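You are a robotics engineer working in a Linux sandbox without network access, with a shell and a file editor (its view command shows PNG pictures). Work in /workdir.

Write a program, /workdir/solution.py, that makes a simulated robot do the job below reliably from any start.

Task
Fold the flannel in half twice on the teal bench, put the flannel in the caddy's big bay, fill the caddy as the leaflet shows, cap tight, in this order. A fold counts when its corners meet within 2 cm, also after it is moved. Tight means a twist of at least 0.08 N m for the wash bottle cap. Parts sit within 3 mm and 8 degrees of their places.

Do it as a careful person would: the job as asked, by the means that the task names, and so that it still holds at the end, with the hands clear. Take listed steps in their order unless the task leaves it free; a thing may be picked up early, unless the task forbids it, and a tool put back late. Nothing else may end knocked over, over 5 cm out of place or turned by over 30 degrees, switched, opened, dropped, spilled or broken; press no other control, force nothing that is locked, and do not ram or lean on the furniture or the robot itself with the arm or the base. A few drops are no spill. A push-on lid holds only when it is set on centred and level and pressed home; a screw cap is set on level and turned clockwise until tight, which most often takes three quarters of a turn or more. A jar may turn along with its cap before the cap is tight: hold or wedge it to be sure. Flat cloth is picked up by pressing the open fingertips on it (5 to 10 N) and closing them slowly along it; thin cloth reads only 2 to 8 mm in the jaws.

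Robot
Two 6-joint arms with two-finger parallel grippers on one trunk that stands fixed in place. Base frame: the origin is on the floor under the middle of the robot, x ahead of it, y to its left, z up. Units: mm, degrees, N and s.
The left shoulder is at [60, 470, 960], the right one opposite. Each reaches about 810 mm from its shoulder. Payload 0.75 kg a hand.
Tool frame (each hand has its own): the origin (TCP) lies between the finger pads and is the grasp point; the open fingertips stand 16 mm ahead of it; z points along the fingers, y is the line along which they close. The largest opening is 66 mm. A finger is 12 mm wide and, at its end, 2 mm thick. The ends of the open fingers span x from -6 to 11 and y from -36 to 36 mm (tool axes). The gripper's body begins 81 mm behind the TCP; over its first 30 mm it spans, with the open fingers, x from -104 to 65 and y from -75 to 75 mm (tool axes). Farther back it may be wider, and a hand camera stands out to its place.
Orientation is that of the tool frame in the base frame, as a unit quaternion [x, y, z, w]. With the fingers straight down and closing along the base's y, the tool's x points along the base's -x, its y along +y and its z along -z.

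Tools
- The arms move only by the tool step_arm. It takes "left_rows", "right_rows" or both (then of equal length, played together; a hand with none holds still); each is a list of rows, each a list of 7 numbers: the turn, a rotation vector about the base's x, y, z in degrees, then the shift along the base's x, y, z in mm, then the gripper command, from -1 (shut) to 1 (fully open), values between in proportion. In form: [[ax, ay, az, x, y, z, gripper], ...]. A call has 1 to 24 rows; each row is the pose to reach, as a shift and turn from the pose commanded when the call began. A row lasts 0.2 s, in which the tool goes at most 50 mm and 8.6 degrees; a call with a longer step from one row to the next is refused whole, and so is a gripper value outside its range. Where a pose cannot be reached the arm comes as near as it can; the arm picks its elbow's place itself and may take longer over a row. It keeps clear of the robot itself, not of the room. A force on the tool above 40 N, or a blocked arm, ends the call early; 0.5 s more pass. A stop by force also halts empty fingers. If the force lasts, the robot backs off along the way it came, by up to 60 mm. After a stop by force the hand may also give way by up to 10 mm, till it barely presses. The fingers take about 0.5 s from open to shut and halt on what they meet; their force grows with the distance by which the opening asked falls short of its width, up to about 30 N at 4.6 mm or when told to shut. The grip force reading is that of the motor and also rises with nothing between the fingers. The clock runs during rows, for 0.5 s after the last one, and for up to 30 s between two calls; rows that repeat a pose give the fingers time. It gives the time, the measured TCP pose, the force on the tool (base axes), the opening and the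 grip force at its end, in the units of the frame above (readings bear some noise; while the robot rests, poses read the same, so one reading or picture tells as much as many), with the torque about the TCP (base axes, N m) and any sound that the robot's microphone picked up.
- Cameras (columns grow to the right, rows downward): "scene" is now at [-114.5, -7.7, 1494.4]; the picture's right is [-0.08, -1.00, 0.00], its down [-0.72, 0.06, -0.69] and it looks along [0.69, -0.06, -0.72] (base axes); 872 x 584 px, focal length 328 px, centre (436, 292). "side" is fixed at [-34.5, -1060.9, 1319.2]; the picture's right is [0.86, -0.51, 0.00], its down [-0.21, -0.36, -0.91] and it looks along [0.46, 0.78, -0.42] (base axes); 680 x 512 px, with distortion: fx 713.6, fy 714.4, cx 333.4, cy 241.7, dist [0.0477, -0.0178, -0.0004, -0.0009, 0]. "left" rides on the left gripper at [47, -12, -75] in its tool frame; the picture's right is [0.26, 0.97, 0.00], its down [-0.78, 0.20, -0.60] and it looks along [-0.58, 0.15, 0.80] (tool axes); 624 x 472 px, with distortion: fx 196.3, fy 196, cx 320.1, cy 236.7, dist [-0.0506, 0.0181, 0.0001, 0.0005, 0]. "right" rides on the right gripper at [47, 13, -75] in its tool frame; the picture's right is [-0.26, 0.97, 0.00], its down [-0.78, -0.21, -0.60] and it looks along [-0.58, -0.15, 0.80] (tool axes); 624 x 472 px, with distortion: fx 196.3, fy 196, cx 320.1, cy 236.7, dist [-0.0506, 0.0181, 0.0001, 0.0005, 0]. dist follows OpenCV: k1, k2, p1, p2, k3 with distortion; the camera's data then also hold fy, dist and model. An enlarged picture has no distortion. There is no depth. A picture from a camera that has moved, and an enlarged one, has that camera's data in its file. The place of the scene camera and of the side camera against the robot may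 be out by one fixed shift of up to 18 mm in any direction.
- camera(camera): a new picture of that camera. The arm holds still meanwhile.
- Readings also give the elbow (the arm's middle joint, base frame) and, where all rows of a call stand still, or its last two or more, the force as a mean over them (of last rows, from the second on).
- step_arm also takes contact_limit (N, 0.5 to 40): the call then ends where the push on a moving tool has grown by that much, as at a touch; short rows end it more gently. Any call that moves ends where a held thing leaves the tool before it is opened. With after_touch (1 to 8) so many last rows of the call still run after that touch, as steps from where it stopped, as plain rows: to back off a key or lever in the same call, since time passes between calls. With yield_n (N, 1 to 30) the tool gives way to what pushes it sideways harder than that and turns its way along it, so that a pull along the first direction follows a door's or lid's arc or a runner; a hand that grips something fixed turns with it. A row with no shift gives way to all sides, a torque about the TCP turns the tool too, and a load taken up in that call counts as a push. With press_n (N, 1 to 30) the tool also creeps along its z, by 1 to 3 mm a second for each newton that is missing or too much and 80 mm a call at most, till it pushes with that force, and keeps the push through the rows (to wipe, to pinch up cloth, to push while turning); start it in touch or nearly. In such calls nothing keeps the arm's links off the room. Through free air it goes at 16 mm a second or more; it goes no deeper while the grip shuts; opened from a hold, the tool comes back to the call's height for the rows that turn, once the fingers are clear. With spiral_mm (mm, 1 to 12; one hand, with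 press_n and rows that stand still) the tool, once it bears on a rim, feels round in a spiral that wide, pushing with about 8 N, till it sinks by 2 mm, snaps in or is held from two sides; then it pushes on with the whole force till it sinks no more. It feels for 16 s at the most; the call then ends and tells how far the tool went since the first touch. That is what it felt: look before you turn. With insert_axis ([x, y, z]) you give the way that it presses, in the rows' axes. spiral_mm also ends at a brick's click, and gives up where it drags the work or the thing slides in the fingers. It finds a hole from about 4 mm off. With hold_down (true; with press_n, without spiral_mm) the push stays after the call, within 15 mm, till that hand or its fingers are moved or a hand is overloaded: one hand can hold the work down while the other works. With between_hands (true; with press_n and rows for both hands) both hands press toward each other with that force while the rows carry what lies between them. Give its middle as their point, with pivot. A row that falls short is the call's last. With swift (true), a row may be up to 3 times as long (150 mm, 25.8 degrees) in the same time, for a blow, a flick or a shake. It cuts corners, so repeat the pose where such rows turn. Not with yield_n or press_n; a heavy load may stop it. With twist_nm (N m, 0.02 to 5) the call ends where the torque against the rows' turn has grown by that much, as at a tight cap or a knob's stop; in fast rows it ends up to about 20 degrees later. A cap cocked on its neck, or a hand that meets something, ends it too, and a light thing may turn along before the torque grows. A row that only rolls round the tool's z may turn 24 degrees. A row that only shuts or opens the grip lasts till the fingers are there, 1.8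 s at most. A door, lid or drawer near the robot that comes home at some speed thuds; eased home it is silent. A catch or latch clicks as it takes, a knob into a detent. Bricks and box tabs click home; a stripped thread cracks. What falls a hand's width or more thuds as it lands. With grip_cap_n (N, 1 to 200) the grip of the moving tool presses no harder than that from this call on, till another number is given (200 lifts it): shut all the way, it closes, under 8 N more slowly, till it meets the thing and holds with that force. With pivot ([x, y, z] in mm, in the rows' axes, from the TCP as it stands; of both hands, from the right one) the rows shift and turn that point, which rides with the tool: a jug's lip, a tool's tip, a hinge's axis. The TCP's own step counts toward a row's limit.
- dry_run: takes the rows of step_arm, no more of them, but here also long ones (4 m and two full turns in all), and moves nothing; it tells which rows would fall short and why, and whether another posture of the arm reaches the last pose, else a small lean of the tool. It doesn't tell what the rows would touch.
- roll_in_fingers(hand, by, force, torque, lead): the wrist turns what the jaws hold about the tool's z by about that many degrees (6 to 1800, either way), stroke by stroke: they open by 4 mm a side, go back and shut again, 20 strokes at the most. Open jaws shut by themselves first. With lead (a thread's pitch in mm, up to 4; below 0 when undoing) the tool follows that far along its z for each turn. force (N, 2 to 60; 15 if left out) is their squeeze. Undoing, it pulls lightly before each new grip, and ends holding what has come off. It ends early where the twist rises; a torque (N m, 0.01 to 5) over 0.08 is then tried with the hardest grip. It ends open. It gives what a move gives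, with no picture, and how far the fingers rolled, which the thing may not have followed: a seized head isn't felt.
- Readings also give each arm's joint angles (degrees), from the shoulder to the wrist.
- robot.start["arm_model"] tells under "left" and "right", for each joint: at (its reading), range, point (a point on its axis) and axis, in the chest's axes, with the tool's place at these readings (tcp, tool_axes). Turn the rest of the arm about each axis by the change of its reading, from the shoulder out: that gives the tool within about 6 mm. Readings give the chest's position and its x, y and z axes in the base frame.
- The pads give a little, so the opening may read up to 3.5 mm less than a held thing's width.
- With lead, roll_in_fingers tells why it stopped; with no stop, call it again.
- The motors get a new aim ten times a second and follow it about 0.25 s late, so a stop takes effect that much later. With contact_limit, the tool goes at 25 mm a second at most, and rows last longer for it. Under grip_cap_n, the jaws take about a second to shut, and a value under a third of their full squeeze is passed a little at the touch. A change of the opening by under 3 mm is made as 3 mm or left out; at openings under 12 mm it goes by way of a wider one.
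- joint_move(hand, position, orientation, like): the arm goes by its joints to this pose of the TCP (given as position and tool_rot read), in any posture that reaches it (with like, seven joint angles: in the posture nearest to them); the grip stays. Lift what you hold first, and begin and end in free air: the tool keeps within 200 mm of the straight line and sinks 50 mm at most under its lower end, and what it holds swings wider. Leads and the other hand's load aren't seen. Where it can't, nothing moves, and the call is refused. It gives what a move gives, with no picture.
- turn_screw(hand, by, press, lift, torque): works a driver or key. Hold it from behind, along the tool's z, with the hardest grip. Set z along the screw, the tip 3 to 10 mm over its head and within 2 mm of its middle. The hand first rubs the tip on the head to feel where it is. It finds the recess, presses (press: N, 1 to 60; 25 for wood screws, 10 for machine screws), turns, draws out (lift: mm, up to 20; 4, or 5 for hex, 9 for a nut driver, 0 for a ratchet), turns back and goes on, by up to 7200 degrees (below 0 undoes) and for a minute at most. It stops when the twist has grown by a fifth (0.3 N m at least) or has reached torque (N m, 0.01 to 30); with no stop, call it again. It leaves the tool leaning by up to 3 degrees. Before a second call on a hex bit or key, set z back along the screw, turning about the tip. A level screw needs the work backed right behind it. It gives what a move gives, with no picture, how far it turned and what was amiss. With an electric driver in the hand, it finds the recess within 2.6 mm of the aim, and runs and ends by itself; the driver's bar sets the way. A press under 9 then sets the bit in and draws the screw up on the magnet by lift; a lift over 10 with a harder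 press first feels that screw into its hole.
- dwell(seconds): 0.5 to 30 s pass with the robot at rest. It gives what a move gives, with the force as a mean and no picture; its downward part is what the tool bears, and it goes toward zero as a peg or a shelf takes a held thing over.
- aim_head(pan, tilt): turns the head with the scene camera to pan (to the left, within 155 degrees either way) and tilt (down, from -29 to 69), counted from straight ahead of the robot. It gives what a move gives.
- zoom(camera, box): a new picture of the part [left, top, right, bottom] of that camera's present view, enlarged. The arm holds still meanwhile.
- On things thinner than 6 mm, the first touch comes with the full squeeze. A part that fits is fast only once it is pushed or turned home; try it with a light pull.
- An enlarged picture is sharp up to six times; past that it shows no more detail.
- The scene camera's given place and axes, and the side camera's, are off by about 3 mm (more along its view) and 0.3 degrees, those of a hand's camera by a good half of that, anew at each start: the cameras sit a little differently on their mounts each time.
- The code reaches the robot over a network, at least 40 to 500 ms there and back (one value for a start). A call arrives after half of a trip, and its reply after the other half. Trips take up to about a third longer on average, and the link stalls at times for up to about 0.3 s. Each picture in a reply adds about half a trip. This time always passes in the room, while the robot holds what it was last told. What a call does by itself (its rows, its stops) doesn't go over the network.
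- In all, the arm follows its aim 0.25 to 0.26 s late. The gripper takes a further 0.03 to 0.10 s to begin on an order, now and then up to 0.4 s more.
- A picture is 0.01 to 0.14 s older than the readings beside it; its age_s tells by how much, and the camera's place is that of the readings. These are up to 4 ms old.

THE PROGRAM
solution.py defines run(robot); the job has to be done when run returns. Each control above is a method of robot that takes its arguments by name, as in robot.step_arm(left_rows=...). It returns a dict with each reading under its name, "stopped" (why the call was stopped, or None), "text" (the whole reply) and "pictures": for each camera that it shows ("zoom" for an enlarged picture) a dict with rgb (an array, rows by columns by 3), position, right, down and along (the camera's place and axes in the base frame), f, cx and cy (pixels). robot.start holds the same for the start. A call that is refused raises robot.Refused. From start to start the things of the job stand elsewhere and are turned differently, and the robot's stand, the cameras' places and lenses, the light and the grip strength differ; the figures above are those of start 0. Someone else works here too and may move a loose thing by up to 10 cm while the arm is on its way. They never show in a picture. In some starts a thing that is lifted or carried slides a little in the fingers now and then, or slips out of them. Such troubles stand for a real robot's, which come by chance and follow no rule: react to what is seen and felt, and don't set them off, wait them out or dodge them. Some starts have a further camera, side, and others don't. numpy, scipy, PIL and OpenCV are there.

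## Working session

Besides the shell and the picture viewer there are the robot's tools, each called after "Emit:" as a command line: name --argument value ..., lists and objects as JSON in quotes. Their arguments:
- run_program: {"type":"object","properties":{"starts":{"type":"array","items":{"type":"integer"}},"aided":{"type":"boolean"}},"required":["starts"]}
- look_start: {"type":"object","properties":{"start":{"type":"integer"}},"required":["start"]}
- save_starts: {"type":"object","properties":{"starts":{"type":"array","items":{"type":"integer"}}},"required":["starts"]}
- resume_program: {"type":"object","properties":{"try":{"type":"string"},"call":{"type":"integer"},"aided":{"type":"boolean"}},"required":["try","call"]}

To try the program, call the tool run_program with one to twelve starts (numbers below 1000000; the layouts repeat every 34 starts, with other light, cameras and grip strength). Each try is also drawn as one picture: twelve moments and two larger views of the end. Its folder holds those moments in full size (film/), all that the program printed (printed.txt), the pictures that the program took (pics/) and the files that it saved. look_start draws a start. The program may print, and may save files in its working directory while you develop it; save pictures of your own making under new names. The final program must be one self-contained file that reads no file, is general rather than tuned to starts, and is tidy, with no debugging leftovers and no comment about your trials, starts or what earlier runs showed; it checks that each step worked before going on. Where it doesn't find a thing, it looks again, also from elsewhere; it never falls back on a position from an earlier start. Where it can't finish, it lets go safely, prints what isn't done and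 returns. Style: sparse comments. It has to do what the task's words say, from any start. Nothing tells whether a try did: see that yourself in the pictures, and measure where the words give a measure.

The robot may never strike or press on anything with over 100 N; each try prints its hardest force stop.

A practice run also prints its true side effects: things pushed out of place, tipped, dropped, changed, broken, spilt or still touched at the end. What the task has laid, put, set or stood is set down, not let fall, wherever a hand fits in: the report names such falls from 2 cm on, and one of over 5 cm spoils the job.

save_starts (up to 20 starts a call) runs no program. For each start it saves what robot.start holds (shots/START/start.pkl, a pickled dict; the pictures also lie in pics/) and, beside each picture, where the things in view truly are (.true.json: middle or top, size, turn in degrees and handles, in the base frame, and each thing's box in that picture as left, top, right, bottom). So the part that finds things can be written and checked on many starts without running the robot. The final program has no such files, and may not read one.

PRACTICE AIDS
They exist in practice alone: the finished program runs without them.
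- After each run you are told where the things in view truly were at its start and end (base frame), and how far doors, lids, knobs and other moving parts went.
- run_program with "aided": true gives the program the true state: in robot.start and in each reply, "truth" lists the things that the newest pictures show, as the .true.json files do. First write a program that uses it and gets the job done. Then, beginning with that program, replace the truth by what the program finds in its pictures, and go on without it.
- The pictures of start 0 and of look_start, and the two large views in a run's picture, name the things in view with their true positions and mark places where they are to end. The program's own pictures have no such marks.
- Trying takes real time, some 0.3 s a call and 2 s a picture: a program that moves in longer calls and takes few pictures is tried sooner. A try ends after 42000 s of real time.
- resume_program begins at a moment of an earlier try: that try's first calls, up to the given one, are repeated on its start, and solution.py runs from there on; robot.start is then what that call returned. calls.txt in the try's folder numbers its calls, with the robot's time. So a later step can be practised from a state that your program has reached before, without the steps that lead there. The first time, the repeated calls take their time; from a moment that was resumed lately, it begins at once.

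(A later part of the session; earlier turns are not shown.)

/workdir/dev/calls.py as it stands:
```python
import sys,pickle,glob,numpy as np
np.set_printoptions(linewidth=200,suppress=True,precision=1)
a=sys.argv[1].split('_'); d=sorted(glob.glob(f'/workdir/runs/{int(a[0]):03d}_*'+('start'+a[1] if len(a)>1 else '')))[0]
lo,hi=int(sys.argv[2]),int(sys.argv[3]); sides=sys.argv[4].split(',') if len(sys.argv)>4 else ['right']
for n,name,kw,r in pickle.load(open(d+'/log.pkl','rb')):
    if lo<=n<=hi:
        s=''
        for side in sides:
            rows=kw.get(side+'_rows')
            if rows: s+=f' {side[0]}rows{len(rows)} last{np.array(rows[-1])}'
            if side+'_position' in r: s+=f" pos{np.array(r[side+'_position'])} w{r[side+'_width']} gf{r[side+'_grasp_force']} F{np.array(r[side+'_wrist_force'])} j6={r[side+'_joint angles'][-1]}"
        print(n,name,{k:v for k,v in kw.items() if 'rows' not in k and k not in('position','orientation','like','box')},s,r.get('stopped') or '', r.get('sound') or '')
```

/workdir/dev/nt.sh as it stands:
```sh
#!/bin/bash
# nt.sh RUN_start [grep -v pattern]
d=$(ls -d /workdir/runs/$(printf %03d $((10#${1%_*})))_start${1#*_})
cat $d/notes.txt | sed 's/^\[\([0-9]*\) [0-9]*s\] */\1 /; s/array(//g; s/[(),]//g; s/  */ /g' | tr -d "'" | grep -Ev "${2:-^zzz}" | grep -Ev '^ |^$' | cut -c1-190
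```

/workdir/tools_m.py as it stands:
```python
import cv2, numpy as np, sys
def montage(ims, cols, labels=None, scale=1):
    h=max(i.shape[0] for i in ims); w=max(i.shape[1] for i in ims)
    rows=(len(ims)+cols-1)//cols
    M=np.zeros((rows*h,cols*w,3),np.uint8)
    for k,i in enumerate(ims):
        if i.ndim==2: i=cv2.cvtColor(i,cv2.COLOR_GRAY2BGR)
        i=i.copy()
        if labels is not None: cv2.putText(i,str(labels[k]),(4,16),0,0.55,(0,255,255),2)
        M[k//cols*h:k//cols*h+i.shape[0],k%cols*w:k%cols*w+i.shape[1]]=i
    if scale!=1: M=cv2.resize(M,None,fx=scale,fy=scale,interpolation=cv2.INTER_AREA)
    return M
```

```bash
cd /workdir/dev; python3 corners.py 083_39 083_47 083_63; ./nt.sh 083_39 'press|sight|tips|shut|TRUE' | cut -c1-200 | tail -42
```

```text
== 083_39
078 unrolled  A-B [1 0 5]  D-C [ 2 -8 13]
083 flannel   A-B [1 0 5]  D-C [ 2 -8 13]
095 flannel   A-B [1 2 7]  D-C [ 3 -7 10]
125 unrolled  A[ 3 3 1]        D[ 0 13 2]       C[ -12  8 18]    zB 1 max 23 (2d 16)
130 flannel   A[ 3 3 1]        D[ 0 13 2]       C[ -12  8 18]    zB 1 max 23 (2d 16)
131 packet    A[ 3 3 1]        D[ 0 13 2]       C[ -12  8 18]    zB 1 max 23 (2d 16)
148 packet    A[ 2 4 1]        D[ 0 15 2]       C[ -6 7 18]      zB 1 max 20 (2d 15)
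165 packet    A[ 3 4 1]        D[ 0 15 2]       C[ -6 8 18]      zB 1 max 20 (2d 15)
183 pressed   A[ 3 4 1]        D[ -1 16 0]      C[ -7 13 11]     zB 1 max 18 (2d 16)
191 packet    A[ 4 3 1]        D[ 0 19 1]       C[ -1 6 13]      zB 9 max 19 (2d 19)
354 packet    A[ 4 3 1]        D[ 1 19 1]       C[ -1 7 13]      zB 9 max 19 (2d 19)
== 083_47
070 unrolled  A-B [2 0 8]  D-C [ 2 -7 13]
075 flannel   A-B [2 0 8]  D-C [ 2 -7 13]
088 flannel   A-B [0 4 9]  D-C [ 3 -6 10]
122 unrolled  A[ 2 3 2]        D[ -2 11 11]     C[ -4 -2 12]     zB 1 max 16 (2d 13)
127 flannel   A[ 2 3 2]        D[ -2 11 11]     C[ -4 -2 12]     zB 1 max 16 (2d 13)
128 packet    A[ 2 3 2]        D[ -2 11 11]     C[ -4 -2 12]     zB 1 max 16 (2d 13)
146 packet    A[ 2 5 2]        D[ -1 11 12]     C[ -2 -1 12]     zB 1 max 16 (2d 12)
163 packet    A[ 3 4 2]        D[ -2 12 10]     C[ -2 -1 11]     zB 1 max 16 (2d 13)
181 pressed   A[ 2 4 1]        D[ -4 14 4]      C[ -3 1 11]      zB 1 max 15 (2d 14)
189 packet    A[ 2 8 2]        D[ -3 11 10]     C[ 0 -4 11]      zB 9 max 15 (2d 15)
383 packet    A[ 3 8 2]        D[ -2 11 10]     C[ 0 -4 11]      zB 9 max 15 (2d 15)
== 083_63
077 unrolled  A-B [ 5 -1  6]  D-C [-2 -8 14]
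082 flannel   A-B [ 5 -1  6]  D-C [-2 -8 14]
095 flannel   A-B [5 3 7]  D-C [-1 -6 12]
126 unrolled  A[ 7 2 1]        D[ 2 9 2]        C[ 1 -5 17]      zB 1 max 21 (2d 14)
131 flannel   A[ 7 2 1]        D[ 2 9 2]        C[ 1 -5 17]      zB 1 max 21 (2d 14)
132 packet    A[ 7 2 1]        D[ 2 9 2]        C[ 1 -5 17]      zB 1 max 21 (2d 14)
149 packet    A[ 7 2 1]        D[ 2 10 2]       C[ 4 -5 16]      zB 1 max 21 (2d 15)
166 packet    A[ 7 1 1]        D[ 3 9 2]        C[ 4 -3 14]      zB 1 max 17 (2d 12)
184 pressed   A[ 7 3 1]        D[ 2 9 3]        C[ 4 0 7]        zB 1 max 10 (2d 9)
192 packet    A[ 8 7 2]        D[ 3 10 2]       C[ 7 -7 13]      zB 9 max 21 (2d 17)
371 packet    A[ 7 7 1]        D[ 2 11 2]       C[ 7 -7 13]      zB 9 max 22 (2d 19)
305 caddy 0.94 79 [ 0.42 0.16 0.35 -0.05 -0.08 -0.01]
306 settle [-0.29 0.9 -0.63] [ 0.1 0.15 -0.02]
307 entered [1.23 0.51 9.95] 9.00 [-3.9 -3.1 16.6]
309 in hand velvet brush 0.64 0.69 181 [ 0.6 -0.45 -1.01 -0.24 0.31 -1.08]
309 caddy 0.88 68 [-0.23 -0.01 0.24 -0.03 -0.06 -0.03]
310 settle [ 0.31 0.32 -0.59] [-0.12 0.04 -0.39]
311 entered [-0.28 -0.19 5.91] 9.00 [-4.1 -5.2 13.3]
312 set down velvet brush [ 449.01 -413.64 740. ]
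314 in hand velvet brush 0.70 0.63 167 [-3.72 -0.18 0.43 -0.24 -2.49 0.76]
318 pick velvet brush 8.13 tilt 0.00 facing 8.24 22 34 False 20 0
320 closely velvet brush 0.97 0.92 246 [ 2.18 -1.53 -2.33 -0.05 0.14 1.12]
322 closely velvet brush 0.99 0.94 262 [-0.09 0.2 0.12 -0.05 0.15 -0.05]
323 settle [ 0.12 -0.75 -0.6 ] [ 0.01 -0.11 -0.31]
325 gripped 33.20 18.20 [-0.04 -0.77 0.6 ]
328 in hand velvet brush 0.68 0.73 195 [-0.2 0.15 -1.37 0.05 -0.5 -0.17]
328 caddy 0.93 113 [ 0.07 0.32 0.29 0. -0.02 0.03]
329 settle [0.59 1.65 0.89] [ 0.1 -0.18 -0.06]
330 settle [-0.11 1.15 0.89] [ 0.1 -0.18 0.02]
331 settle [ 0.66 -1.02 1.18] [ 0.11 -0.18 -0.07]
332 settle [0.8 0.87 0.96] [ 0.43 -0.19 -0.06]
333 settle [-0.8 0.55 0.48] [ 0.25 -0.19 -0.15]
334 entered [0.84 0.5 6.85] 9.00 [-2.6 -3.2 10.3]
336 in hand velvet brush 0.53 0.77 203 [ 0.15 -0.43 -0.33 -0.12 0.72 -0.15]
336 caddy 0.94 117 [-0.07 -0.25 0.22 -0.05 -0.06 0.04]
337 settle [-1.78 -0.86 -0.76] [-0.26 0.26 0.18]
338 settle [-0.71 0.48 -0.08] [-0.18 0.18 0.27]
339 entered [-0.31 0.51 0.12] 9.00 [-4.2 -4.8 1.1]
340 down [-0.39 0.85 -0.9 ] [-2.7 -2.5 3.4]
343 caddy 0.85 154 [ 0.1 0.12 0.23 0.03 -0.05 0.04]
343 closely velvet brush 0.43 0.90 289 [-0.11 0.3 -0.86 0.12 0.05 0.03]
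343 SEATED velvet brush -0.99
343 CHECKPOINT part5
343 pick bottle 33.93 tilt 48.00 facing -25.10 48 36 False 15 0
345 closely bottle 0.64 0.75 201 [ 0.07 -0.77 0.75 0.05 0.05 -12.77]
347 closely bottle 0.78 0.70 190 [ 1.7 -2.33 -0.97 0.02 0.1 1.33]
348 STOPPED bottle right hand out of reach approached as far as the arm can
350 TROUBLE Traceback most recent call last:
<run_path>.Stopped: right hand out of reach approached as far as the arm can
During handling of the above exception another exception occurred:
Traceback most recent call last:
<run_path>.Stopped: the right hand did not get there
354 END wall 945.34 cpu 33.43
```

```bash
cd /workdir; cat src/p_parts.py
```

```text
# ---------------------------------------------------------------- the parts

PAD = vec(3.5, 0, 11)
# The ways to hold each kind: height of the pads, width, whether it is round there, squeeze, and a cost.
HOLDS = {
    "weight": [(29, 28, True, 30, 0)],
    "adapter": [(9.5, 38, True, 20, 0)],
    "stylus brush": [(27.5, 24.6, True, 15, 0)],
    "velvet brush": [(22, 34, False, 20, 0)],
    "bottle": [(48, 36, False, 15, 0), (72, 16, True, 20, 35)],
    "cap": [(9.5, 27, True, 12, 0)],
}
# The leaflet's steps: part, its place and turn in the caddy, and the height of what it has to pass over.
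SEATS = [("weight", SHORT_PEG, 0, 30.5), ("adapter", TALL_PEG, 0, 42.5), ("adapter", TALL_PEG + 18 * UP, 0, 42.5),
         ("stylus brush", SOCKET, 0, 28), ("velvet brush", LONG_FRAME, 90, RIM), ("bottle", SQUARE_FRAME, 0, 28)]
CAP_ON, CAP_TRAVEL = 73.0, 6.0


class Part:
    def __init__(self, name):
        self.name, self.T, self.seat, self.fallen = name, None, None, False

    @property
    def kind(self):
        return KINDS[self.name]


class Parts(Bench):
    """Finds the loose parts and moves them with the right hand."""

    def __init__(self, robot):
        super().__init__(robot)
        self.parts = [Part(name) for name in KINDS for _ in range(2 if name == "adapter" else 1)]
        self.load = None

    def known(self, but=None):
        for part in self.parts:
            if part.seat is not None:
                part.T = self.caddy @ part.seat
        return [part for part in self.parts if part.T is not None and part is not but]

    def solids(self, but=None):
        room = [Solid(flat_pose(self.right.error[6] - 115, 0), 300, 700, -100, 95),
                Solid(self.leaflet @ pose((87, 0, 0)), 90, 214, 0, 310)]
        return room + caddy_solids(self.caddy) + [s for part in self.known(but) for s in part_solids(part.kind, part.T)]

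    # Finding

    def take_stock(self, view, low, high):
        """Brings the places of the loose parts up to date from a view of the bench within these bounds."""
        view = copy.copy(view)
        view.hide(apply(self.caddy, box_corners((-165, -103, 0), (165, 103, RIM))), 1)
        view.hide(apply(self.leaflet, PAGE * (1, 0.98, 1)), 0)
        for part in self.known():
            if part.seat is not None:
                view.hide(apply(part.T, part.kind.points), 2)
        for name, kind in KINDS.items():
            loose = [part for part in self.parts if part.name == name and part.seat is None]
            hits = spot_parts(view, kind, low, high) if loose else []
            if kind.turn < 180 and any(part.fallen for part in loose):
                hits += spot_parts(view, kind, low, high, lying=True, most=3)
            for score, fit in sorted(hits, key=lambda hit: -hit[0] - 1.5 * hit[1].share):
                if loose and view.sees(view.project(apply(fit.T, kind.middle)), 0):
                    note('  stock', name, score, fit.share, fit.count, fit.T[:3, 3], fit.T[:3, 2])  #dev
                    part = min(loose, key=lambda part: 25 if part.T is None else norm((part.T - fit.T)[:2, 3]))
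                    loose.remove(part)
                    part.T = shifted(fit.T, UP * (BENCH - apply(fit.T, kind.points)[:, 2].min()))
                    view.hide(apply(fit.T, kind.points), 2)

    def outlooks(self, near=None):
        """Views of the bench, with their bounds: from the hand about a place, from the head, then from all over."""
        arm = self.right
        low, high = self.area + vec(-220, -520, 0), self.area + vec(330, -40, 0)
        spots = [low + (high - low) * vec(a, b, 0) for a, b in ((0.6, 0.75), (0.25, 0.75), (0.25, 0.3), (0.7, 0.3))]
        for spot in ([] if near is None else [near]) + [None] + spots + [self.caddy[:3, 3]]:
            if spot is None:
                self.park(arm)
                yield self.scene(box_corners(low, high + 40 * UP)), low, high
                continue
            way, far = arm.bearing(spot), norm((spot - arm.shoulder)[:2])
            p = arm.shoulder + toward(way) * np.clip(far + 55, 260, 570)
            self.travel(hand_pose(vec(*p[:2], BENCH + 160), way, np.clip((far - 480) / 6, 0, 40)), width=OPEN)
            yield arm.look(np.r_[ring(150, 0), ring(110, 70)] + vec(*spot[:2], BENCH)), spot - 150, spot + 150

    def search(self, wanted, near=None):
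        """Looks about until these parts are found. Returns whether they are."""
        for view, low, high in self.outlooks(near):
            keep_view(view, what='search', low=low, high=high)  #dev
            self.take_stock(view, low, high)
            if all(part.T is not None for part in wanted):
                return True
        return False

    def closely(self, part, doubt, view=None):
        """The pose of a part that is about where it is thought to be, as the hand sees it; else None."""
        view = view or self.right.look(widened(apply(part.T, part.kind.box), 18 + doubt))
        for other in self.known(part):
            if norm(apply(other.T, other.kind.middle) - view.eye) < norm(apply(part.T, part.kind.middle) - view.eye):
                view.hide(apply(other.T, other.kind.points))
        fit, score, guess = max(((*locate(view, part.kind, T, standing_doubt(part.kind, T, doubt, 2, 1.5 * doubt)), T)
                                 for T in part.kind.either_way(part.T)), key=lambda hit: hit[0].share)
        note('  closely', part.name, score, fit.share, fit.count, gap(fit.T, part.T) / vec(1, 1, 1, DEG, DEG, DEG))  #dev
        keep_view(view, what='closely', name=part.name, T=fit.T, guess=part.T)  #dev
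        return as_level_as(fit.T, guess) if fit.share > 0.5 and score > np.interp(fit.share, (0.6, 0.8), (0.35, 0.1)) else None

    def in_hand(self, part, view, held):
        """The pose of the held part in the tool frame, or None if it is not seen there."""
        guess = view.tool @ held
        axes = lever(guess[:3, 3] - apply(view.tool, PAD)) @ np.kron(np.eye(2), view.tool[:3, :3])
        for doubt in ((1, 0.4, 1.5, 0.8, 1.2, 0.8), (4, 0.6, 4, 2, 8, 3)):
            fit, score = locate(view, part.kind, guess, axes @ np.diag(doubt * vec(1, 1, 1, DEG, DEG, DEG)))
            note('  in hand', part.name, score, fit.share, fit.count, gap(inv(view.tool) @ fit.T, held) / vec(1, 1, 1, DEG, DEG, DEG))  #dev
            keep_view(view, what='held', name=part.name, T=fit.T, guess=guess)  #dev
            if fit.share > 0.58 and fit.count > 30:
                return inv(view.tool) @ fit.T
        return None

    def caddy_in(self, view):
        """The caddy's pose as this view from the hand shows it."""
        for part in self.known():
            view.hide(apply(part.T, part.kind.points), 4)
        view.hide(apply(self.caddy, box_corners((-22, -93, 10), (155, 93, 24))))
        sigma = vec(2, 2, 2, 0.3 * DEG, 0.3 * DEG, 0.5 * DEG)
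        fit = fit_caddy(view, self.caddy, np.diag(sigma ** 2))
        note('  caddy', fit.share, fit.count, gap(fit.T, self.caddy) / vec(1, 1, 1, DEG, DEG, DEG))  #dev
        if fit.share < 0.55 or fit.count < 60:
            return None
        self.caddy = flat_pose(*fit.T[:2, 3], heading(fit.T[:3, 0]))
        return fit.T

    # Planning

    def awkwardness(self, T):
        """A cost of this pose for the right arm; infinite if it is out of its range."""
        arm = self.right
        roll = abs(wrap(facing_of(T) - arm.bearing(T[:3, 3])))
        stretch, (bend, down) = arm.stretch(T), arm.bend(T)
        if stretch > -3 or roll > 125 or bend > 115 or down < 0:
            return np.inf
        return roll / 15 + max(0, stretch + 25) / 4 + max(0, 22 - bend)

    def grasps(self, part):
        """Ways to take a part, cheapest first: cost, tool pose in the part's frame, hold."""
        ways = []
        for hold in HOLDS[part.name]:
            height, _, is_round, _, cost = hold
            if lies(part.T):
                foot = heading(-part.T[:3, 2])
                poses = [(lean / 10, inv(part.T) @ hand_pose(apply(part.T, UP * (height + 1.5)), foot + turn, lean, foot))
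                         for turn in (0, 180) for lean in (45, 38, 52, 0)]
            else:
                poses = [(abs(lean) / 2 + 2 * abs(side) + 40 * bool(side),
                          hand_pose((0, 0, height + abs(lean) / 20), facing, lean) @ pose(R=rot((side * DEG, 0, 0))))
                         for facing in range(0, 360, 15 if is_round else part.kind.turn)
                         for lean in (0, 8, 16, 23, 30, 36, 42, 48, -8, -16)
                         for side in ((0,) if is_round else (0, -10, 10, -20, 20, -30, 30))]
            ways += [(cost + more + self.awkwardness(part.T @ G @ pose(-PAD)), G @ pose(-PAD), hold) for more, G in poses]
        ways = [way for way in ways if way[0] < np.inf]
        solids = self.solids(part)
        for hold in HOLDS[part.name]:
            chosen = [k for k, way in enumerate(ways) if way[2] is hold]
            if chosen:
                poses = [part.T @ ways[k][1] @ pose((0, 0, -back)) for k in chosen for back in (0, 25)]
                room = clearance(poses, hand_points(min(hold[1] + 18, OPEN)), solids).reshape(-1, 2).min(1)
                for k, free in zip(chosen, room):
                    ways[k] = (ways[k][0] + crowding(free), *ways[k][1:])
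        return sorted((way for way in ways if way[0] < np.inf), key=lambda way: way[0])

    def placings(self, part, held, width, target):
        """The cheapest way to have the held part at this pose, or at one that looks the same: cost and pose."""
        turns = [target @ flat_pose(0, 0, yaw, 0) for yaw in range(0, 360, part.kind.turn or 15)]
        poses = [T @ inv(held) for T in turns]
        costs = [self.awkwardness(T) + self.awkwardness(shifted(T, 40 * UP)) if T[2, 2] < -0.55 else np.inf for T in poses]
        room = clearance(poses, hand_points(width + 10), self.solids(part))
        return min(((cost / 2 + crowding(free), T) for cost, free, T in zip(costs, room, turns)), key=lambda way: way[0])

    def travel(self, T, load=None, arm=None, **options):
        """Takes a hand up, over everything and down to T. load: points of what it holds, in its frame."""
        arm = arm or self.right
        arm.sync()
        points = hand_points(arm.width) if load is None else np.r_[hand_points(arm.width), load]
        solids = self.solids() + [Solid(flat_pose(0, 0), 2000, 2000, -100, 20 if load is not None else 85)]
        for height in range(0, 260, 10):
            ends = [arm.raised(end, height) for end in (arm.aim, T)]
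            way = arm.arc(*ends, 25)
            if clearance(way, points, solids).min() >= 14:
                break
        arm.go(ends[0], *arm.arc(*ends)[1:], T, **options)

    # Handling

    def pick(self, part, target, near=None):
        """Takes a part so that it can be brought to the target. The load is then: part, pose in the hand, hold."""
        arm = self.right
        for _ in range(6):
            if part.T is None and not self.search([part], near):
                raise Trouble(f"the {part.name} was not found")
            ways = self.grasps(part)
            if not ways:
                raise Trouble(f"there is no way to take the {part.name}")
            cost, G, hold = min(((cost + min(self.placings(part, inv(G), hold[1], target)[0], 100), G, hold)
                                 for cost, G, hold in ways[:25]), key=lambda way: way[0])
            note('pick', part.name, cost, 'tilt', 180 - tilt_of(G), 'facing', facing_of(part.T @ G), hold)  #dev
            opening, near = min(hold[1] + 18, OPEN), apply(part.T, part.kind.middle)
            above = max(part.kind.height - hold[0], 15 * lies(part.T)) + 14
            self.travel(part.T @ G @ pose((0, 0, -above - 30)), width=opening)
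            planned, part.T = part.T, self.closely(part, 6)
            if part.T is None or norm(gap(part.T, planned) * vec(1, 1, 0, 0, 0, 40)) > 15:
                continue
            arm.go(part.T @ G @ pose((0, 0, -above)), speed=80, trim=True)
            planned, part.T = part.T, self.closely(part, 2)
            if part.T is None or norm(gap(part.T, planned)[3:]) > 0.5:
                continue
            arm.go(part.T @ G, speed=50, trim=True)
            arm.settle(part.T @ G, PAD, within=1.2, depth=1.5, turn=2.0, tries=4)
            held = inv(arm.T) @ part.T
            arm.set_width(hold[1] + 5)
            arm.set_width(0, grip_cap_n=hold[3])
            note('  gripped', arm.width, float(arm.value('grasp_force')), gap(held, inv(G))[:3])  #dev
            if abs(arm.width - hold[1] + 1) < 4:
                self.load, part.T = (part, shifted(held, vec(0, -apply(held, UP * hold[0])[1], 0)), hold), None
                return
            self.let_go(part, hold)
        raise Trouble(f"the {part.name} could not be picked up")

    def let_go(self, part, hold):
        arm, self.load = self.right, None
        arm.set_width(min(hold[1] + 9, OPEN), 2)
        arm.go(arm.aim @ pose((0, 0, -(part.kind.height - hold[0] + 25))), speed=60)

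    def held_now(self, part, held, around):
        """Looks at the held part and at these points. Returns the view, and the part's pose in the hand."""
        arm = self.right
        view = arm.look(np.r_[apply(arm.T @ held, widened(part.kind.box, 8)), around])
        seen = self.in_hand(part, view, held)
        if seen is None and arm.width < 10:
            raise Stopped("the fingers hold nothing")
        held = held if seen is None else seen
        view.hide(apply(view.tool @ held, part.kind.points), 5)
        return view, held

    def insert(self, part, held, hold, seat, top):
        """Brings the held part over its seat, lowers it and lets go once it has gone in; else sets it down."""
        arm = self.right
        cost, target = self.placings(part, held, hold[1], self.caddy @ seat)
        if cost == np.inf or not hold[2] and abs(held[1, 2]) > 0.1:
            return self.set_down(part, held, hold)
        seat = inv(self.caddy) @ target
        over = top - seat[2, 3]
        self.travel(shifted(target, UP * (over + 12)) @ inv(held), apply(held, part.kind.points[::7]), speed=130)
        for _ in range(5):
            view, held = self.held_now(part, held, apply(target, ring(80, 0)))
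            caddy = self.caddy_in(view)
            if caddy is None:
                caddy = self.regain_caddy(part, held)
                self.travel(shifted(caddy @ seat, UP * (over + 12)) @ inv(held), apply(held, part.kind.points[::7]))
            target = caddy @ seat
            foot, ready = held[:3, 3], shifted(target, UP * (over + 3)) @ inv(held)
            arm.go(ready, speed=40, trim=True)
            arm.settle(ready, foot, within=1.0, depth=1.5, turn=1.2)
            if norm((apply(arm.T, foot) - target[:3, 3])[:2]) > 4:
                continue
            arm.go(shifted(target, UP * max(over - 8, -1)) @ inv(held), speed=25, trim=True)
            note('  entered', apply(arm.T, foot) - target[:3, 3], over, arm.value('wrist_force'))  #dev
            if apply(arm.T, foot)[2] - target[2, 3] < over - 4:
                arm.go(shifted(target, -2 * UP) @ inv(held), speed=35)
                note('  down', apply(arm.T, foot) - target[:3, 3], arm.value('wrist_force'))  #dev
                if np.abs(apply(arm.T, foot) - target[:3, 3]).max() < 4:
                    part.seat = seat
                    return self.let_go(part, hold)
            arm.go(shifted(target, UP * (over + 7)) @ inv(held), speed=40)
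        self.set_down(part, held, hold)

    def regain_caddy(self, part, held):
        """With a part in the hand: finds the caddy again in a wide view, or else with the scene camera."""
        view = self.right.look()
        view.hide(apply(view.tool @ held, part.kind.points), 5)
        caddy = self.caddy_in(view)
        if caddy is None:
            self.find_caddy()
        return self.caddy if caddy is None else caddy

    def set_down(self, part, held, hold):
        """Puts the held part on a free place of the bench where it is easy to take up again."""
        arm, kind, solids = self.right, part.kind, self.solids(part)
        spots = self.area + lattice((-120, -350, 0), (160, -170, 0), 20)
        room = np.min([solid.distance(spots + 10 * UP) for solid in solids], 0)
        spot = spots[np.argmax(np.minimum(room, 90) - abs(np.linalg.norm((spots - arm.shoulder)[:, :2], axis=1) - 400) / 8)]
        rest = np.eye(4)
        if lies(arm.T @ held):
            up = (arm.T @ held)[2, :3]
            rest = kind.on_side @ pose(R=rot(UP * (180 - heading(up)) * DEG))
        turns = [flat_pose(*spot[:2], arm.bearing(spot) + yaw) @ rest for yaw in range(-180, 180, 15)]
        room = clearance([T @ inv(held) for T in turns], hand_points(hold[1] + 10), solids)
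        again = [self.awkwardness(hand_pose(spot, heading(-T[:3, 2]), 45 * lies(T))) for T in turns]
        target = turns[np.argmin([self.awkwardness(T @ inv(held)) + min(crowding(free), 500) + min(cost, 100) * lies(T)
                                  for T, free, cost in zip(turns, room, again)])]
        note('set down', part.name, spot)  #dev
        self.travel(shifted(target, 20 * UP) @ inv(held), apply(held, kind.points[::7]), speed=130)
        held = self.held_now(part, held, ring(50, 0) + spot)[1]
        arm.go(shifted(target, 6 * UP) @ inv(held), speed=40, trim=True)
        arm.go(shifted(target, -2 * UP) @ inv(held), speed=25, trim=True)
        part.T, part.fallen = target, True
        self.let_go(part, hold)

    def unload(self):
        if self.load:
            self.rise(self.right, self.right.aim[2, 3] - BENCH + 35)
            self.set_down(*self.load)

    def seated(self, part):
        """How far over its seat the part is seen to stand; None if it is not seen there."""
        self.known()
        view = self.right.look(np.r_[apply(part.T, part.kind.box), apply(self.caddy @ part.seat, ring(80, 0))])
        caddy = self.caddy_in(copy.copy(view))
        part.T = (self.caddy if caddy is None else caddy) @ part.seat
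        planned, seen = part.T, self.closely(part, 2, view)
        if seen is None or norm((seen - planned)[:2, 3]) > 3:
            return None
        return seen[2, 3] - planned[2, 3]

    def put(self, name, seat, top):
        """Puts a part of this kind in a seat of the caddy, and sees that it is there."""
        arm, near = self.right, None
        part = min((part for part in self.parts if part.name == name and part.seat is None), key=lambda part: part.T is None)
        for _ in range(8):
            try:
                self.unload()
                self.pick(part, self.caddy @ seat, near)
                arm.go(arm.raised(arm.aim, arm.aim[2, 3] - BENCH + 15), speed=50)
                self.insert(*self.load, seat, top)
            except Stopped as stop:
                note('STOPPED', name, stop)  #dev
                if not self.load or arm.width < 10:
                    near, part.T, part.seat, part.fallen = apply(arm.T, PAD), None, None, True
                    self.let_go(part, HOLDS[name][0])
                continue
            if part.seat is not None:
                rise = self.seated(part)
                note('SEATED', name, rise)  #dev
                if rise is not None and -6 < rise < 3.5:
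                    return part
                part.seat = None
        raise Trouble(f"the {name} could not be put in its place")

    # The cap

    def about(self, cap, roll):
        middle = apply(cap.T, 8 * UP)
        return hand_pose(middle, self.right.bearing(middle) + roll) @ pose((-1.5, 0, -PAD[2]))

    def twist(self, cap, by, step):
        """Grips the cap from above and turns it clockwise. Returns whether it resisted."""
        arm, resisted = self.right, False
        turns = np.arange(by / 2, -by / 2 - 0.1, -step)
        arm.go(*(self.about(cap, turn) for turn in np.linspace(arm.roll, turns[0], 4)[1:]), width=42, speed=120)
        arm.settle(self.about(cap, turns[0]), PAD, within=1.0, depth=1.5, turn=1.2)
        arm.set_width(32)
        arm.set_width(0, grip_cap_n=17)
        try:
            if abs(arm.width - 25.5) < 3:
                arm.follow([self.about(cap, turn) for turn in turns[1:]], twist_nm=0.12)
        except Stopped as stop:
            resisted = "torque" in str(stop)
        note('  twist', by, resisted, turns[0] - arm.roll, arm.width, arm.value('wrist_torque'), arm.value('wrist_force'))  #dev
        arm.set_width(42)
        arm.sync()
        return resisted

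    def unhooked(self, cap):
        """How high the cap stands. One that is caught on a fingertip comes free as the loose jaws roll round it."""
        arm, low = self.right, cap.T
        for roll in (40, 60, 80, None):
            rise = self.seated(cap)
            if rise is not None or roll is None:
                return rise
            cap.T = low
            arm.set_width(31)
            arm.go(self.about(cap, arm.roll + roll * np.sign(0.5 - arm.roll)), speed=60)
            arm.set_width(42, 2)

    def screw_down(self, cap):
        """Turns the cap until it is down on the bottle and twice in a row resists the twist."""
        arm = self.right
        self.known()
        arm.go(hand_pose(apply(cap.T, 45 * UP), arm.facing), width=42, speed=80)
        rise, stops = self.seated(cap), 0
        for _ in range(14):
            if rise is None or stops == 2:
                break
            cap.T = shifted(cap.T, rise * UP)
            stops = stops + 1 if self.twist(cap, *((45, 2.5) if stops else (230, 4.8))) else 0
            rise = self.unhooked(cap)
            note('CAP', rise, stops, [(t['yaw'], t['foot_top_z'][0], t['centre']) for n in ('wash bottle cap', 'record wash bottle') for t in true_thing(self.robot, n)])  #dev
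        arm.go(shifted(arm.aim, 40 * UP), speed=60)
        return stops == 2 and rise is not None and rise < -CAP_TRAVEL / 2

    def fill(self):
        self.search(self.parts)
        for name, at, yaw, top in SEATS:
            self.put(name, pose(at) @ flat_pose(0, 0, yaw, 0), top)
            checkpoint(self, 'part%d' % sum(p.seat is not None for p in self.parts))  #dev

    def cap_bottle(self):
        bottle = next(part for part in self.parts if part.name == "bottle")
        cap = self.put("cap", bottle.seat @ pose((0, 0, CAP_ON)), FLOOR + bottle.kind.height)
        checkpoint(self, 'capon')  #dev
        if not self.screw_down(cap):
            raise Trouble("the cap is not screwed tight")


def crowding(free):
    return np.inf if free < 2.5 else max(0, 12 - free) ** 2 / 3
```

```bash
cd /workdir; cat src/b_arm.py; cd dev; python3 calls.py 083_39 344 352 right | cut -c1-260
```

```text
# ---------------------------------------------------------------- arms

JOINTS = [0, 1, 3, 4, 5, 6]
LINKS, REACH = 606.0, 597.0
WRIST = 200.0
TIP = 16.0
OPEN = 66.0
STIFFNESS = vec(250e3, 500e3, 400e3, 60e3, 150e3, 20e3)
# Unknowns of an arm: joint zeros, foot shift and turn, camera mount shift and turn, sag.
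DOUBT = np.r_[[2 * DEG] * 6, 11, 11, 5, [0.35 * DEG] * 3, [0.5] * 3, [0.25 * DEG] * 3, [0.3 * DEG] * 2]


class Arm:
    """One arm, moved in the bench's frame. It learns how its readings differ from where it truly is."""

    def __init__(self, robot, side):
        self.robot, self.side, self.reply = robot, side, robot.start
        model = robot.start["arm_model"][side]
        chest = np.array(robot.start["chest position"], float)
        self.home = np.radians(model["at"])[JOINTS]
        self.limits = np.radians(model["range"])[JOINTS]
        self.points = np.array(model["point"], float)[JOINTS] + chest
        self.axes = unit(np.array(model["axis"], float)[JOINTS])
        self.tool = pose(np.array(model["tcp"]) + chest, square_up(np.array(model["tool_axes"]).T))
        self.shoulder = self.points[1]
        self.error = np.zeros(len(DOUBT))
        self.error_cov = np.diag(DOUBT ** 2)
        self.sightings = []
        self.grip = 1.0
        self.take(robot.start)
        self.wide = View(robot.start["pictures"][side])
        self.mounts, self.lenses = [inv(self.read) @ self.wide.told], []
        self.lens = self.mounts[0]
        self.find_fingers(self.wide)
        self.rest()

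    def _chain(self, q):
        R, t = np.eye(3), np.zeros(3)
        points, axes = np.zeros((6, 3)), np.zeros((6, 3))
        for j in range(6):
            points[j], axes[j] = R @ self.points[j] + t, R @ self.axes[j]
            turn = rot(axes[j] * (q[j] - self.home[j]))
            R, t = turn @ R, turn @ (t - points[j]) + points[j]
        T = pose(t, R) @ self.tool
        return T, np.r_[np.cross(axes, T[:3, 3] - points).T, axes.T], points

    def _true(self, q, error=None):
        e = self.error if error is None else error
        T, J, points = self._chain(q)
        out = [norm((points[4] - points[j])[:2]) / 500 for j in (1, 2)]
        T, J, _ = self._chain(q + e[:6] + np.r_[0, e[18:20] * out, 0, 0, 0])
        foot = pose(self.shoulder + e[6:9], rot(e[9:12])) @ pose(-self.shoulder)
        return foot @ T, J

    def _solve(self, T, q, forward):
        for _ in range(30):
            now, J = forward(q)[:2]
            miss = gap(T, now) * vec(1, 1, 1, 200, 200, 200)
            if norm(miss) < 0.01:
                break
            J = J * vec(1, 1, 1, 200, 200, 200)[:, None]
            step = np.linalg.solve(J.T @ J + 4 * np.eye(6), J.T @ miss)
            q = q + step * min(1, 0.4 / np.abs(step).max())
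            q[2] = max(q[2], 19 * DEG)
        return q

    def take(self, reply):
        self.reply = reply
        x, y, z, w = unit(self.value("tool_rot"))
        R = rot(unit(vec(x, y, z)) * 2 * np.arctan2(norm(vec(x, y, z)), w))
        self.read = pose(self.value("position"), R)
        self.q = self._solve(self.read, np.radians(self.value("joint angles"))[JOINTS], self._chain)

    def value(self, name):
        return np.array(self.reply[f"{self.side}_{name}"], float)

    @property
    def T(self):
        return self._true(self.q)[0] @ inv(self._chain(self.q)[0]) @ self.read

    @property
    def facing(self):
        return facing_of(self.aim)

    @property
    def roll(self):
        return wrap(self.facing - self.bearing(self.aim[:3, 3]))

    @property
    def width(self):
        return float(self.value("width"))

    def stretch(self, T):
        """How far beyond reach this tool pose lies (negative: within). Low down, the shoulder's range shortens it."""
        to = apply(T, (0, 0, -WRIST)) - self.shoulder - self.error[6:9]
        kink = 77.2 * DEG - self.limits[1, 1] - self.error[1] - np.arcsin(to[2] / norm(to))
        return norm(to) - min(REACH, LINKS * np.cos(max(kink, 0)))

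    def bend(self, T):
        """By how many degrees the wrist is bent in this tool pose: in all, and downward."""
        to = apply(T, (0, 0, -WRIST)) - self.shoulder
        rise = np.arcsin(to[2] / norm(to)) - np.arccos(min(norm(to) / LINKS, 1))
        along, under = (T[:3, 2] @ (toward(heading(to)) * np.cos(a) + UP * np.sin(a)) for a in (rise, rise - np.pi / 2))
        return np.degrees(np.arccos(along)), np.degrees(np.arctan2(under, along))

    def bearing(self, p):
        return heading(np.asarray(p)[:2] - self.shoulder[:2])

    # Seeing

    def _camera(self, q, error):
        return self._true(q, error)[0] @ self.lens @ pose(error[12:15], rot(error[15:18]))

    def _camera_slopes(self, q):
        T = self._camera(q, self.error)
        return T, np.stack([gap(self._camera(q, self.error + d), T) / d.sum()
                            for d in np.diag(DOUBT * 0.01)], 1)

    def camera_cov(self):
        H = self._camera_slopes(self.q)[1]
        return H @ self.error_cov @ H.T + spread(0.5, 0.15)

    def placed(self, view):
        view.tool = self.T
        view.T = view.tool @ self.lens @ pose(self.error[12:15], rot(self.error[15:18]))
        return view

    def look(self, around=None):
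        """A picture from the hand, enlarged about these points if any are given."""
        if around is None:
            picture = self.robot.camera(camera=self.side)["pictures"][self.side]
        else:
            box = self.placed(copy.copy(self.wide)).box_about(around)
            picture = self.robot.zoom(camera=self.side, box=box)["pictures"]["zoom"]
        view = View(picture)
        self.mounts = self.mounts[-30:] + [inv(self.read) @ view.told]
        self.read = view.told @ inv(mean_pose(self.mounts))
        self.q = self._solve(self.read, self.q, self._chain)
        self.placed(view)
        for side in (-1, 1):
            for part in FINGER:
                view.hide(apply(view.tool, (part + vec(0, self.width / 2, 0)) * vec(1, side, 1)))
        return view

    def find_fingers(self, view):
        lens = fit_fingers(view, mean_pose(self.mounts), self.width)
        if lens is not None:
            self.lenses.append(lens)
            self.lens = mean_pose(self.lenses)

    def learn(self, camera, cov):
        """Takes in that the camera, at the present joint readings, truly stands at this pose."""
        self.sightings.append((self.q.copy(), camera, np.linalg.inv(cov + spread(0.3, 0.08))))
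        for _ in range(3):
            A, b = np.diag(DOUBT ** -2), -self.error / DOUBT ** 2
            for q, seen, weight in self.sightings:
                T, H = self._camera_slopes(q)
                miss = gap(seen, T)
                weight = weight / (1 + (miss @ weight @ miss / 60 if _ else 0))
                A, b = A + H.T @ weight @ H, b + H.T @ weight @ miss
            self.error_cov = np.linalg.inv(A)
            self.error = self.error + self.error_cov @ b
        self.aim = self._true(self.goal)[0]

    # Moving

    def _lead(self, q):
        """How far each joint's command has to lead it: by its sag, by its friction on the side it moves to,
        and by what it gives under the tool's downward push."""
        T, J, points = self._chain(q)
        out = norm(((T[:3, 3] + points[4]) / 2 - self.shoulder)[:2])
        low = vec(-0.32, 0.1 - 0.0042 * out, -0.92, -0.04, -0.17, -0.2)
        high = vec(0.3, 0.28 - 0.0014 * out, -0.14, 0.08, 0.12, 0.25)
        return ((high + low) + self.trend * (high - low)) / 2 * DEG + self.bias - self.push * J[2] / STIFFNESS

    def rest(self):
        """Takes the arm to be held just where it is, as it is after a stop."""
        self.trend, self.bias, self.push, self.adrift = np.zeros(6), np.zeros(6), 0.0, True
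        self.command, self.aim, self.goal = self._chain(self.q + self._lead(self.q))[0], self.T, self.q

    def sync(self):
        """In free air: sets the commanded pose outright, if a stop has left it unknown."""
        if not self.adrift:
            return
        self.rest()
        T = self.command
        half = rotvec_of(T[:3, :3]) / 2
        quaternion = np.r_[unit(half) * np.sin(norm(half)), np.cos(norm(half))]
        try:
            self.take(self.robot.joint_move(hand=self.side, position=T[:3, 3].tolist(), orientation=quaternion.tolist(),
                                             like=self.value("joint angles").tolist()))
        except self.robot.Refused:
            return
        self.aim, self.goal, self.adrift = self.T, self.q, False

    def commands(self, path, trim=False):
        """The commands that take the tool along these poses. With trim, the last move's miss is made up for."""
        q, commands = self.q, []
        if path[-1][2, 3] > self.aim[2, 3] + 8:
            self.push = 0.0
        for T in path:
            goal = self._solve(T, q, self._true)
            trend = np.clip(self.trend + (goal - q) / (0.08 * DEG), -1, 1)
            if trim and not commands:
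                gain = np.where(trend * self.trend > 0, 1.0, 0.55) * vec(0.7, 0.7, 0.65, 0.45, 0.45, 0.45)
                self.bias = np.clip(self.bias + gain * (self.goal - q), -1.5 * DEG, 1.5 * DEG)
            self.bias = self.bias * np.exp(-np.abs(goal - q).max() / (40 * DEG))
            q, self.trend = goal, trend
            commands.append(self.holding(q))
        self.aim, self.goal = path[-1], q
        return commands

    def holding(self, q):
        aim = q + self._lead(q)
        aim[2] = max(aim[2], 15 * DEG)
        return self._chain(aim)[0]

    def follow(self, path, width=None, trim=False, **options):
        """Plays tool poses, one a row."""
        play({self: (self.commands(path, trim), self.grip_for(width))}, **options)

    def grip_for(self, width):
        return self.grip if width is None else np.clip(np.asarray(width) / 33 - 1, -1, 1)

    def go(self, *stops, **options):
        go({self: stops}, **options)

    def raised(self, T, height):
        """T lifted to at least this height over the bench, and drawn in if it has to be."""
        T = shifted(T, UP * max(BENCH + height - T[2, 3], 0))
        while self.stretch(T) > 0:
            T = shifted(T, -2 * toward(self.bearing(T[:3, 3])))
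        return T

    def arc(self, start, end, step=130.0):
        """Poses from start to end on an arc about the shoulder, so as to stay within reach and not wind the wrist up."""
        def unswung(T):
            way = self.bearing(T[:3, 3])
            turn = rot(UP * -way * DEG)
            roll = wrap(facing_of(T) - way)
            return vec(way, roll), pose(turn @ (T[:3, 3] - self.shoulder), rot(UP * -roll * DEG) @ turn @ T[:3, :3])

        (a, A), (b, B) = unswung(start), unswung(end)
        count = int(max(norm(end[:3, 3] - start[:3, 3]), 3 * abs(b - a)[1], 200 * norm(gap(B, A)[3:])) / step) + 1
        poses = []
        for s in np.linspace(0, 1, count + 1):
            (way, roll), T = (a + (b - a) * s) * DEG, nudged(A, gap(B, A) * s)
            poses.append(self.raised(pose(self.shoulder + rot(UP * way) @ T[:3, 3], rot(UP * (way + roll)) @ T[:3, :3]), -99))
        return poses[:-1] + [end]

    def swing(self, T, speed=230.0, **options):
        self.go(*self.arc(self.aim, T)[1:], speed=speed, **options)

    def settle(self, T, point=(0, 0, 0), within=0.8, depth=1.2, turn=1.0, tries=6):
        """Corrects the pose until this point of the tool lies so near to where T would have it."""
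        for left in range(tries, -1, -1):
            now = self.T
            miss, twist = apply(T, point) - apply(now, point), gap(T, now)[3:]
            near = norm(miss[:2]) <= within and abs(miss[2]) <= depth and norm(twist) <= turn * DEG
            note('   settle', miss, twist / DEG)  #dev
            if near or not left:
                return near
            R = rot(twist * np.clip(2 * norm(twist) / (turn * DEG) - 1, 0, 1)) @ now[:3, :3]
            miss[2] *= np.clip(2 * abs(miss[2]) / depth - 1, 0, 1)
            goal = pose(apply(now, point) + miss - R @ np.asarray(point, float), R)
            self.follow([goal], trim=True)

    def set_width(self, width, rows=1, **options):
        set_widths([self], width, rows, **options)


def play(moves, **options):
    """Sends commanded poses and grips, the same number for each arm."""
    arms = list(moves)
    count = len(moves[arms[0]][0])
    rows = {arm: [] for arm in arms}
    last = {arm: arm.command for arm in arms}
    for k in range(count):
        steps = {arm: gap(moves[arm][0][k], last[arm]) for arm in arms}
        parts = int(max(max(norm(d[:3]) / 49, norm(d[3:]) / (8.4 * DEG)) for d in steps.values())) + 1
        for arm in arms:
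            grip = np.broadcast_to(moves[arm][1], count)[k]
            rows[arm] += [(nudged(last[arm], steps[arm] * (i + 1) / parts), grip) for i in range(parts)]
            last[arm] = moves[arm][0][k]
    for first in range(0, len(rows[arms[0]]), 24):
        call = {}
        for arm in arms:
            batch = [(gap(T, arm.command), grip) for T, grip in rows[arm][first:first + 24]]
            call[f"{arm.side}_rows"] = [[float(v) for v in (*np.degrees(d[3:]), *d[:3], grip)] for d, grip in batch]
        reply = arms[0].robot.step_arm(**call, **options)
        stop = reply["stopped"] or next((name for name in reply if "out of reach" in name), None)
        for arm in arms:
            arm.take(reply)
            arm.command, arm.grip = rows[arm][first:first + 24][-1]
            if norm(gap(arm.command, arm.read) * vec(1, 1, 1, 200, 200, 200)) > 70:
                stop = stop or f"the {arm.side} hand did not get there"
        if stop:
            for arm in arms:
                arm.rest()
            raise Stopped(stop)


def go(stops, speed=200.0, width=None, trim=False, **options):
    """Moves each arm in straight lines through its tool poses, in step, easing out at the last."""
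    paths = {arm: [arm.aim] for arm in stops}
    legs = list(zip(*stops.values()))
    for leg in legs:
        steps = {arm: gap(T, paths[arm][-1]) for arm, T in zip(stops, leg)}
        shift, turn = (max(norm(d[part]) for d in steps.values()) for part in (slice(3), slice(3, 6)))
        count = int(max(shift / (0.2 * speed), turn / (min(7.5, speed / 15) * DEG))) + 1
        shares = np.arange(1, count + 1) / count
        if leg is legs[-1] and max(shift, 200 * turn) / count > 10:
            shares = np.r_[shares[:-1], 1 - 0.4 / count, 1 - 0.12 / count, 1 - 0.02 / count, 1]
        for arm, path in paths.items():
            path += [nudged(path[-1], steps[arm] * s) for s in shares]
    play({arm: (arm.commands(path[1:], trim), arm.grip_for(width)) for arm, path in paths.items()}, **options)


def set_widths(arms, width, rows=1, **options):
    """Moves the fingers, over so many rows, with the arms still."""
    play({arm: ([arm.command] * rows, np.linspace(arm.grip, arm.grip_for(width), rows + 1)[1:])
          for arm in arms}, **options)
344 step_arm {}  rrows20 last[  37.9  -43.2 -103.1  304.8 -218.6   21.4    0.6] pos[ 709.3 -339.2  852.9] w54.4 gf0.2 F[-7.1 -3.   2.1] j6=79.7  
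345 zoom {'camera': 'right'}   
346 step_arm {}  rrows6 last[  0.3  -1.1 -12.6  27.1   3.1 -12.5   0.6] pos[ 738.3 -338.1  837.6] w54.4 gf0.0 F[-13.7  -5.1   1. ] j6=77.9  
347 zoom {'camera': 'right'}   
348 step_arm {}  rrows7 last[  -5.6   16.5    0.4  -24.5  -50.3 -144.7    0.6] pos[ 756.1 -350.6  857.1] w54.4 gf0.0 F[-13.1  -3.8   8. ] j6=75.6  
349 step_arm {}  rrows2 last[0.  0.  0.  0.  0.  0.  0.4] pos[ 755.  -350.4  855.9] w45.2 gf0.1 F[-25.3 -10.3   9.5] j6=75.4  
350 step_arm {}  rrows8 last[  0.7  -0.4   0.4 -38.   28.9  42.7   0.4] pos[ 713.2 -327.5  856. ] w45.2 gf0.0 F[11.3  4.5 -3.1] j6=83.7  
351 joint_move {'hand': 'right'}  pos[ 712.5 -327.4  854.9] w45.2 gf0.1 F[ 6.6  3.7 -0.8] j6=84.0  
352 step_arm {}  rrows5 last[ 0.2 -1.3 -0.3 -2.1 -1.1 75.6  0.4] pos[ 711.5 -329.2  923. ] w45.2 gf0.1 F[-3.1 -1.7 -3.5] j6=77.0  
```

```bash
cd /workdir/dev; grep -h "bottle" ../runs/058_start5/notes.txt | cut -c1-170 | head -30; grep -h "stock bottle" ../runs/083_start39/notes.txt; python3 - <<'E'
from lib import *
st=pickle.load(open('/workdir/runs/083_start39/ck_part5.pkl','rb')); print(st['call'])
print(np.degrees(st['right']['limits']))
E
```

```text
[254 448s]   stock bottle 0.58 0.40 58 [ 768.26 -375.67  739.88] [-0.  0.  1.]
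[283 490s]   stock bottle 0.48 0.83 75 [ 767.9  -377.64  739.65] [0.   0.01 1.  ]
[366 600s] pick bottle 60.74 tilt 42.00 facing 22.33 (72, 16, True, 20, 35)
[368 604s]   closely bottle 0.59 0.61 170 [ 1.7   0.77 -1.73  0.15  0.17  0.93]
[370 606s]   closely bottle 0.58 0.72 208 [-0.3  -0.74 -0.18  0.04  0.22  0.13]
[377 618s]   in hand bottle 0.49 0.87 173 [-0.53  0.1  -0.45 -0.52 -0.   -0.64]
[383 625s]   closely bottle 0.10 0.71 156 [-0.67  0.05  0.35  0.06  0.11  0.02]
[383 625s] SEATED bottle None
[383 625s] pick bottle 4.58 tilt 0.00 facing 0.07 (48, 36, False, 15, 0)
[385 630s]   closely bottle 0.70 0.80 227 [ 0.04  0.01  0.38 -0.14 -0.29 -0.51]
[387 632s]   closely bottle 0.70 0.86 256 [ 0.5   0.05  0.04 -0.22 -0.49  0.01]
[394 639s]   in hand bottle 0.53 0.65 154 [-0.3  -0.12  1.52 -0.25 -0.04 -0.01]
[400 645s]   in hand bottle 0.34 0.64 154 [ 0.48 -0.3  -0.06  0.24  0.57  0.02]
[407 652s]   closely bottle 0.70 0.86 253 [ 0.43 -0.09  0.56 -0.17 -0.55  0.04]
[407 652s] SEATED bottle 0.47
[192 366s]   stock bottle 0.53 0.38 55 [ 766.02 -370.6   739.92] [-0.  0.  1.]
343
[[-175.  175.]
 [-104.   70.]
 [   2.  178.]
 [-175.  175.]
 [-105.  126.]
 [-175.  175.]]
```

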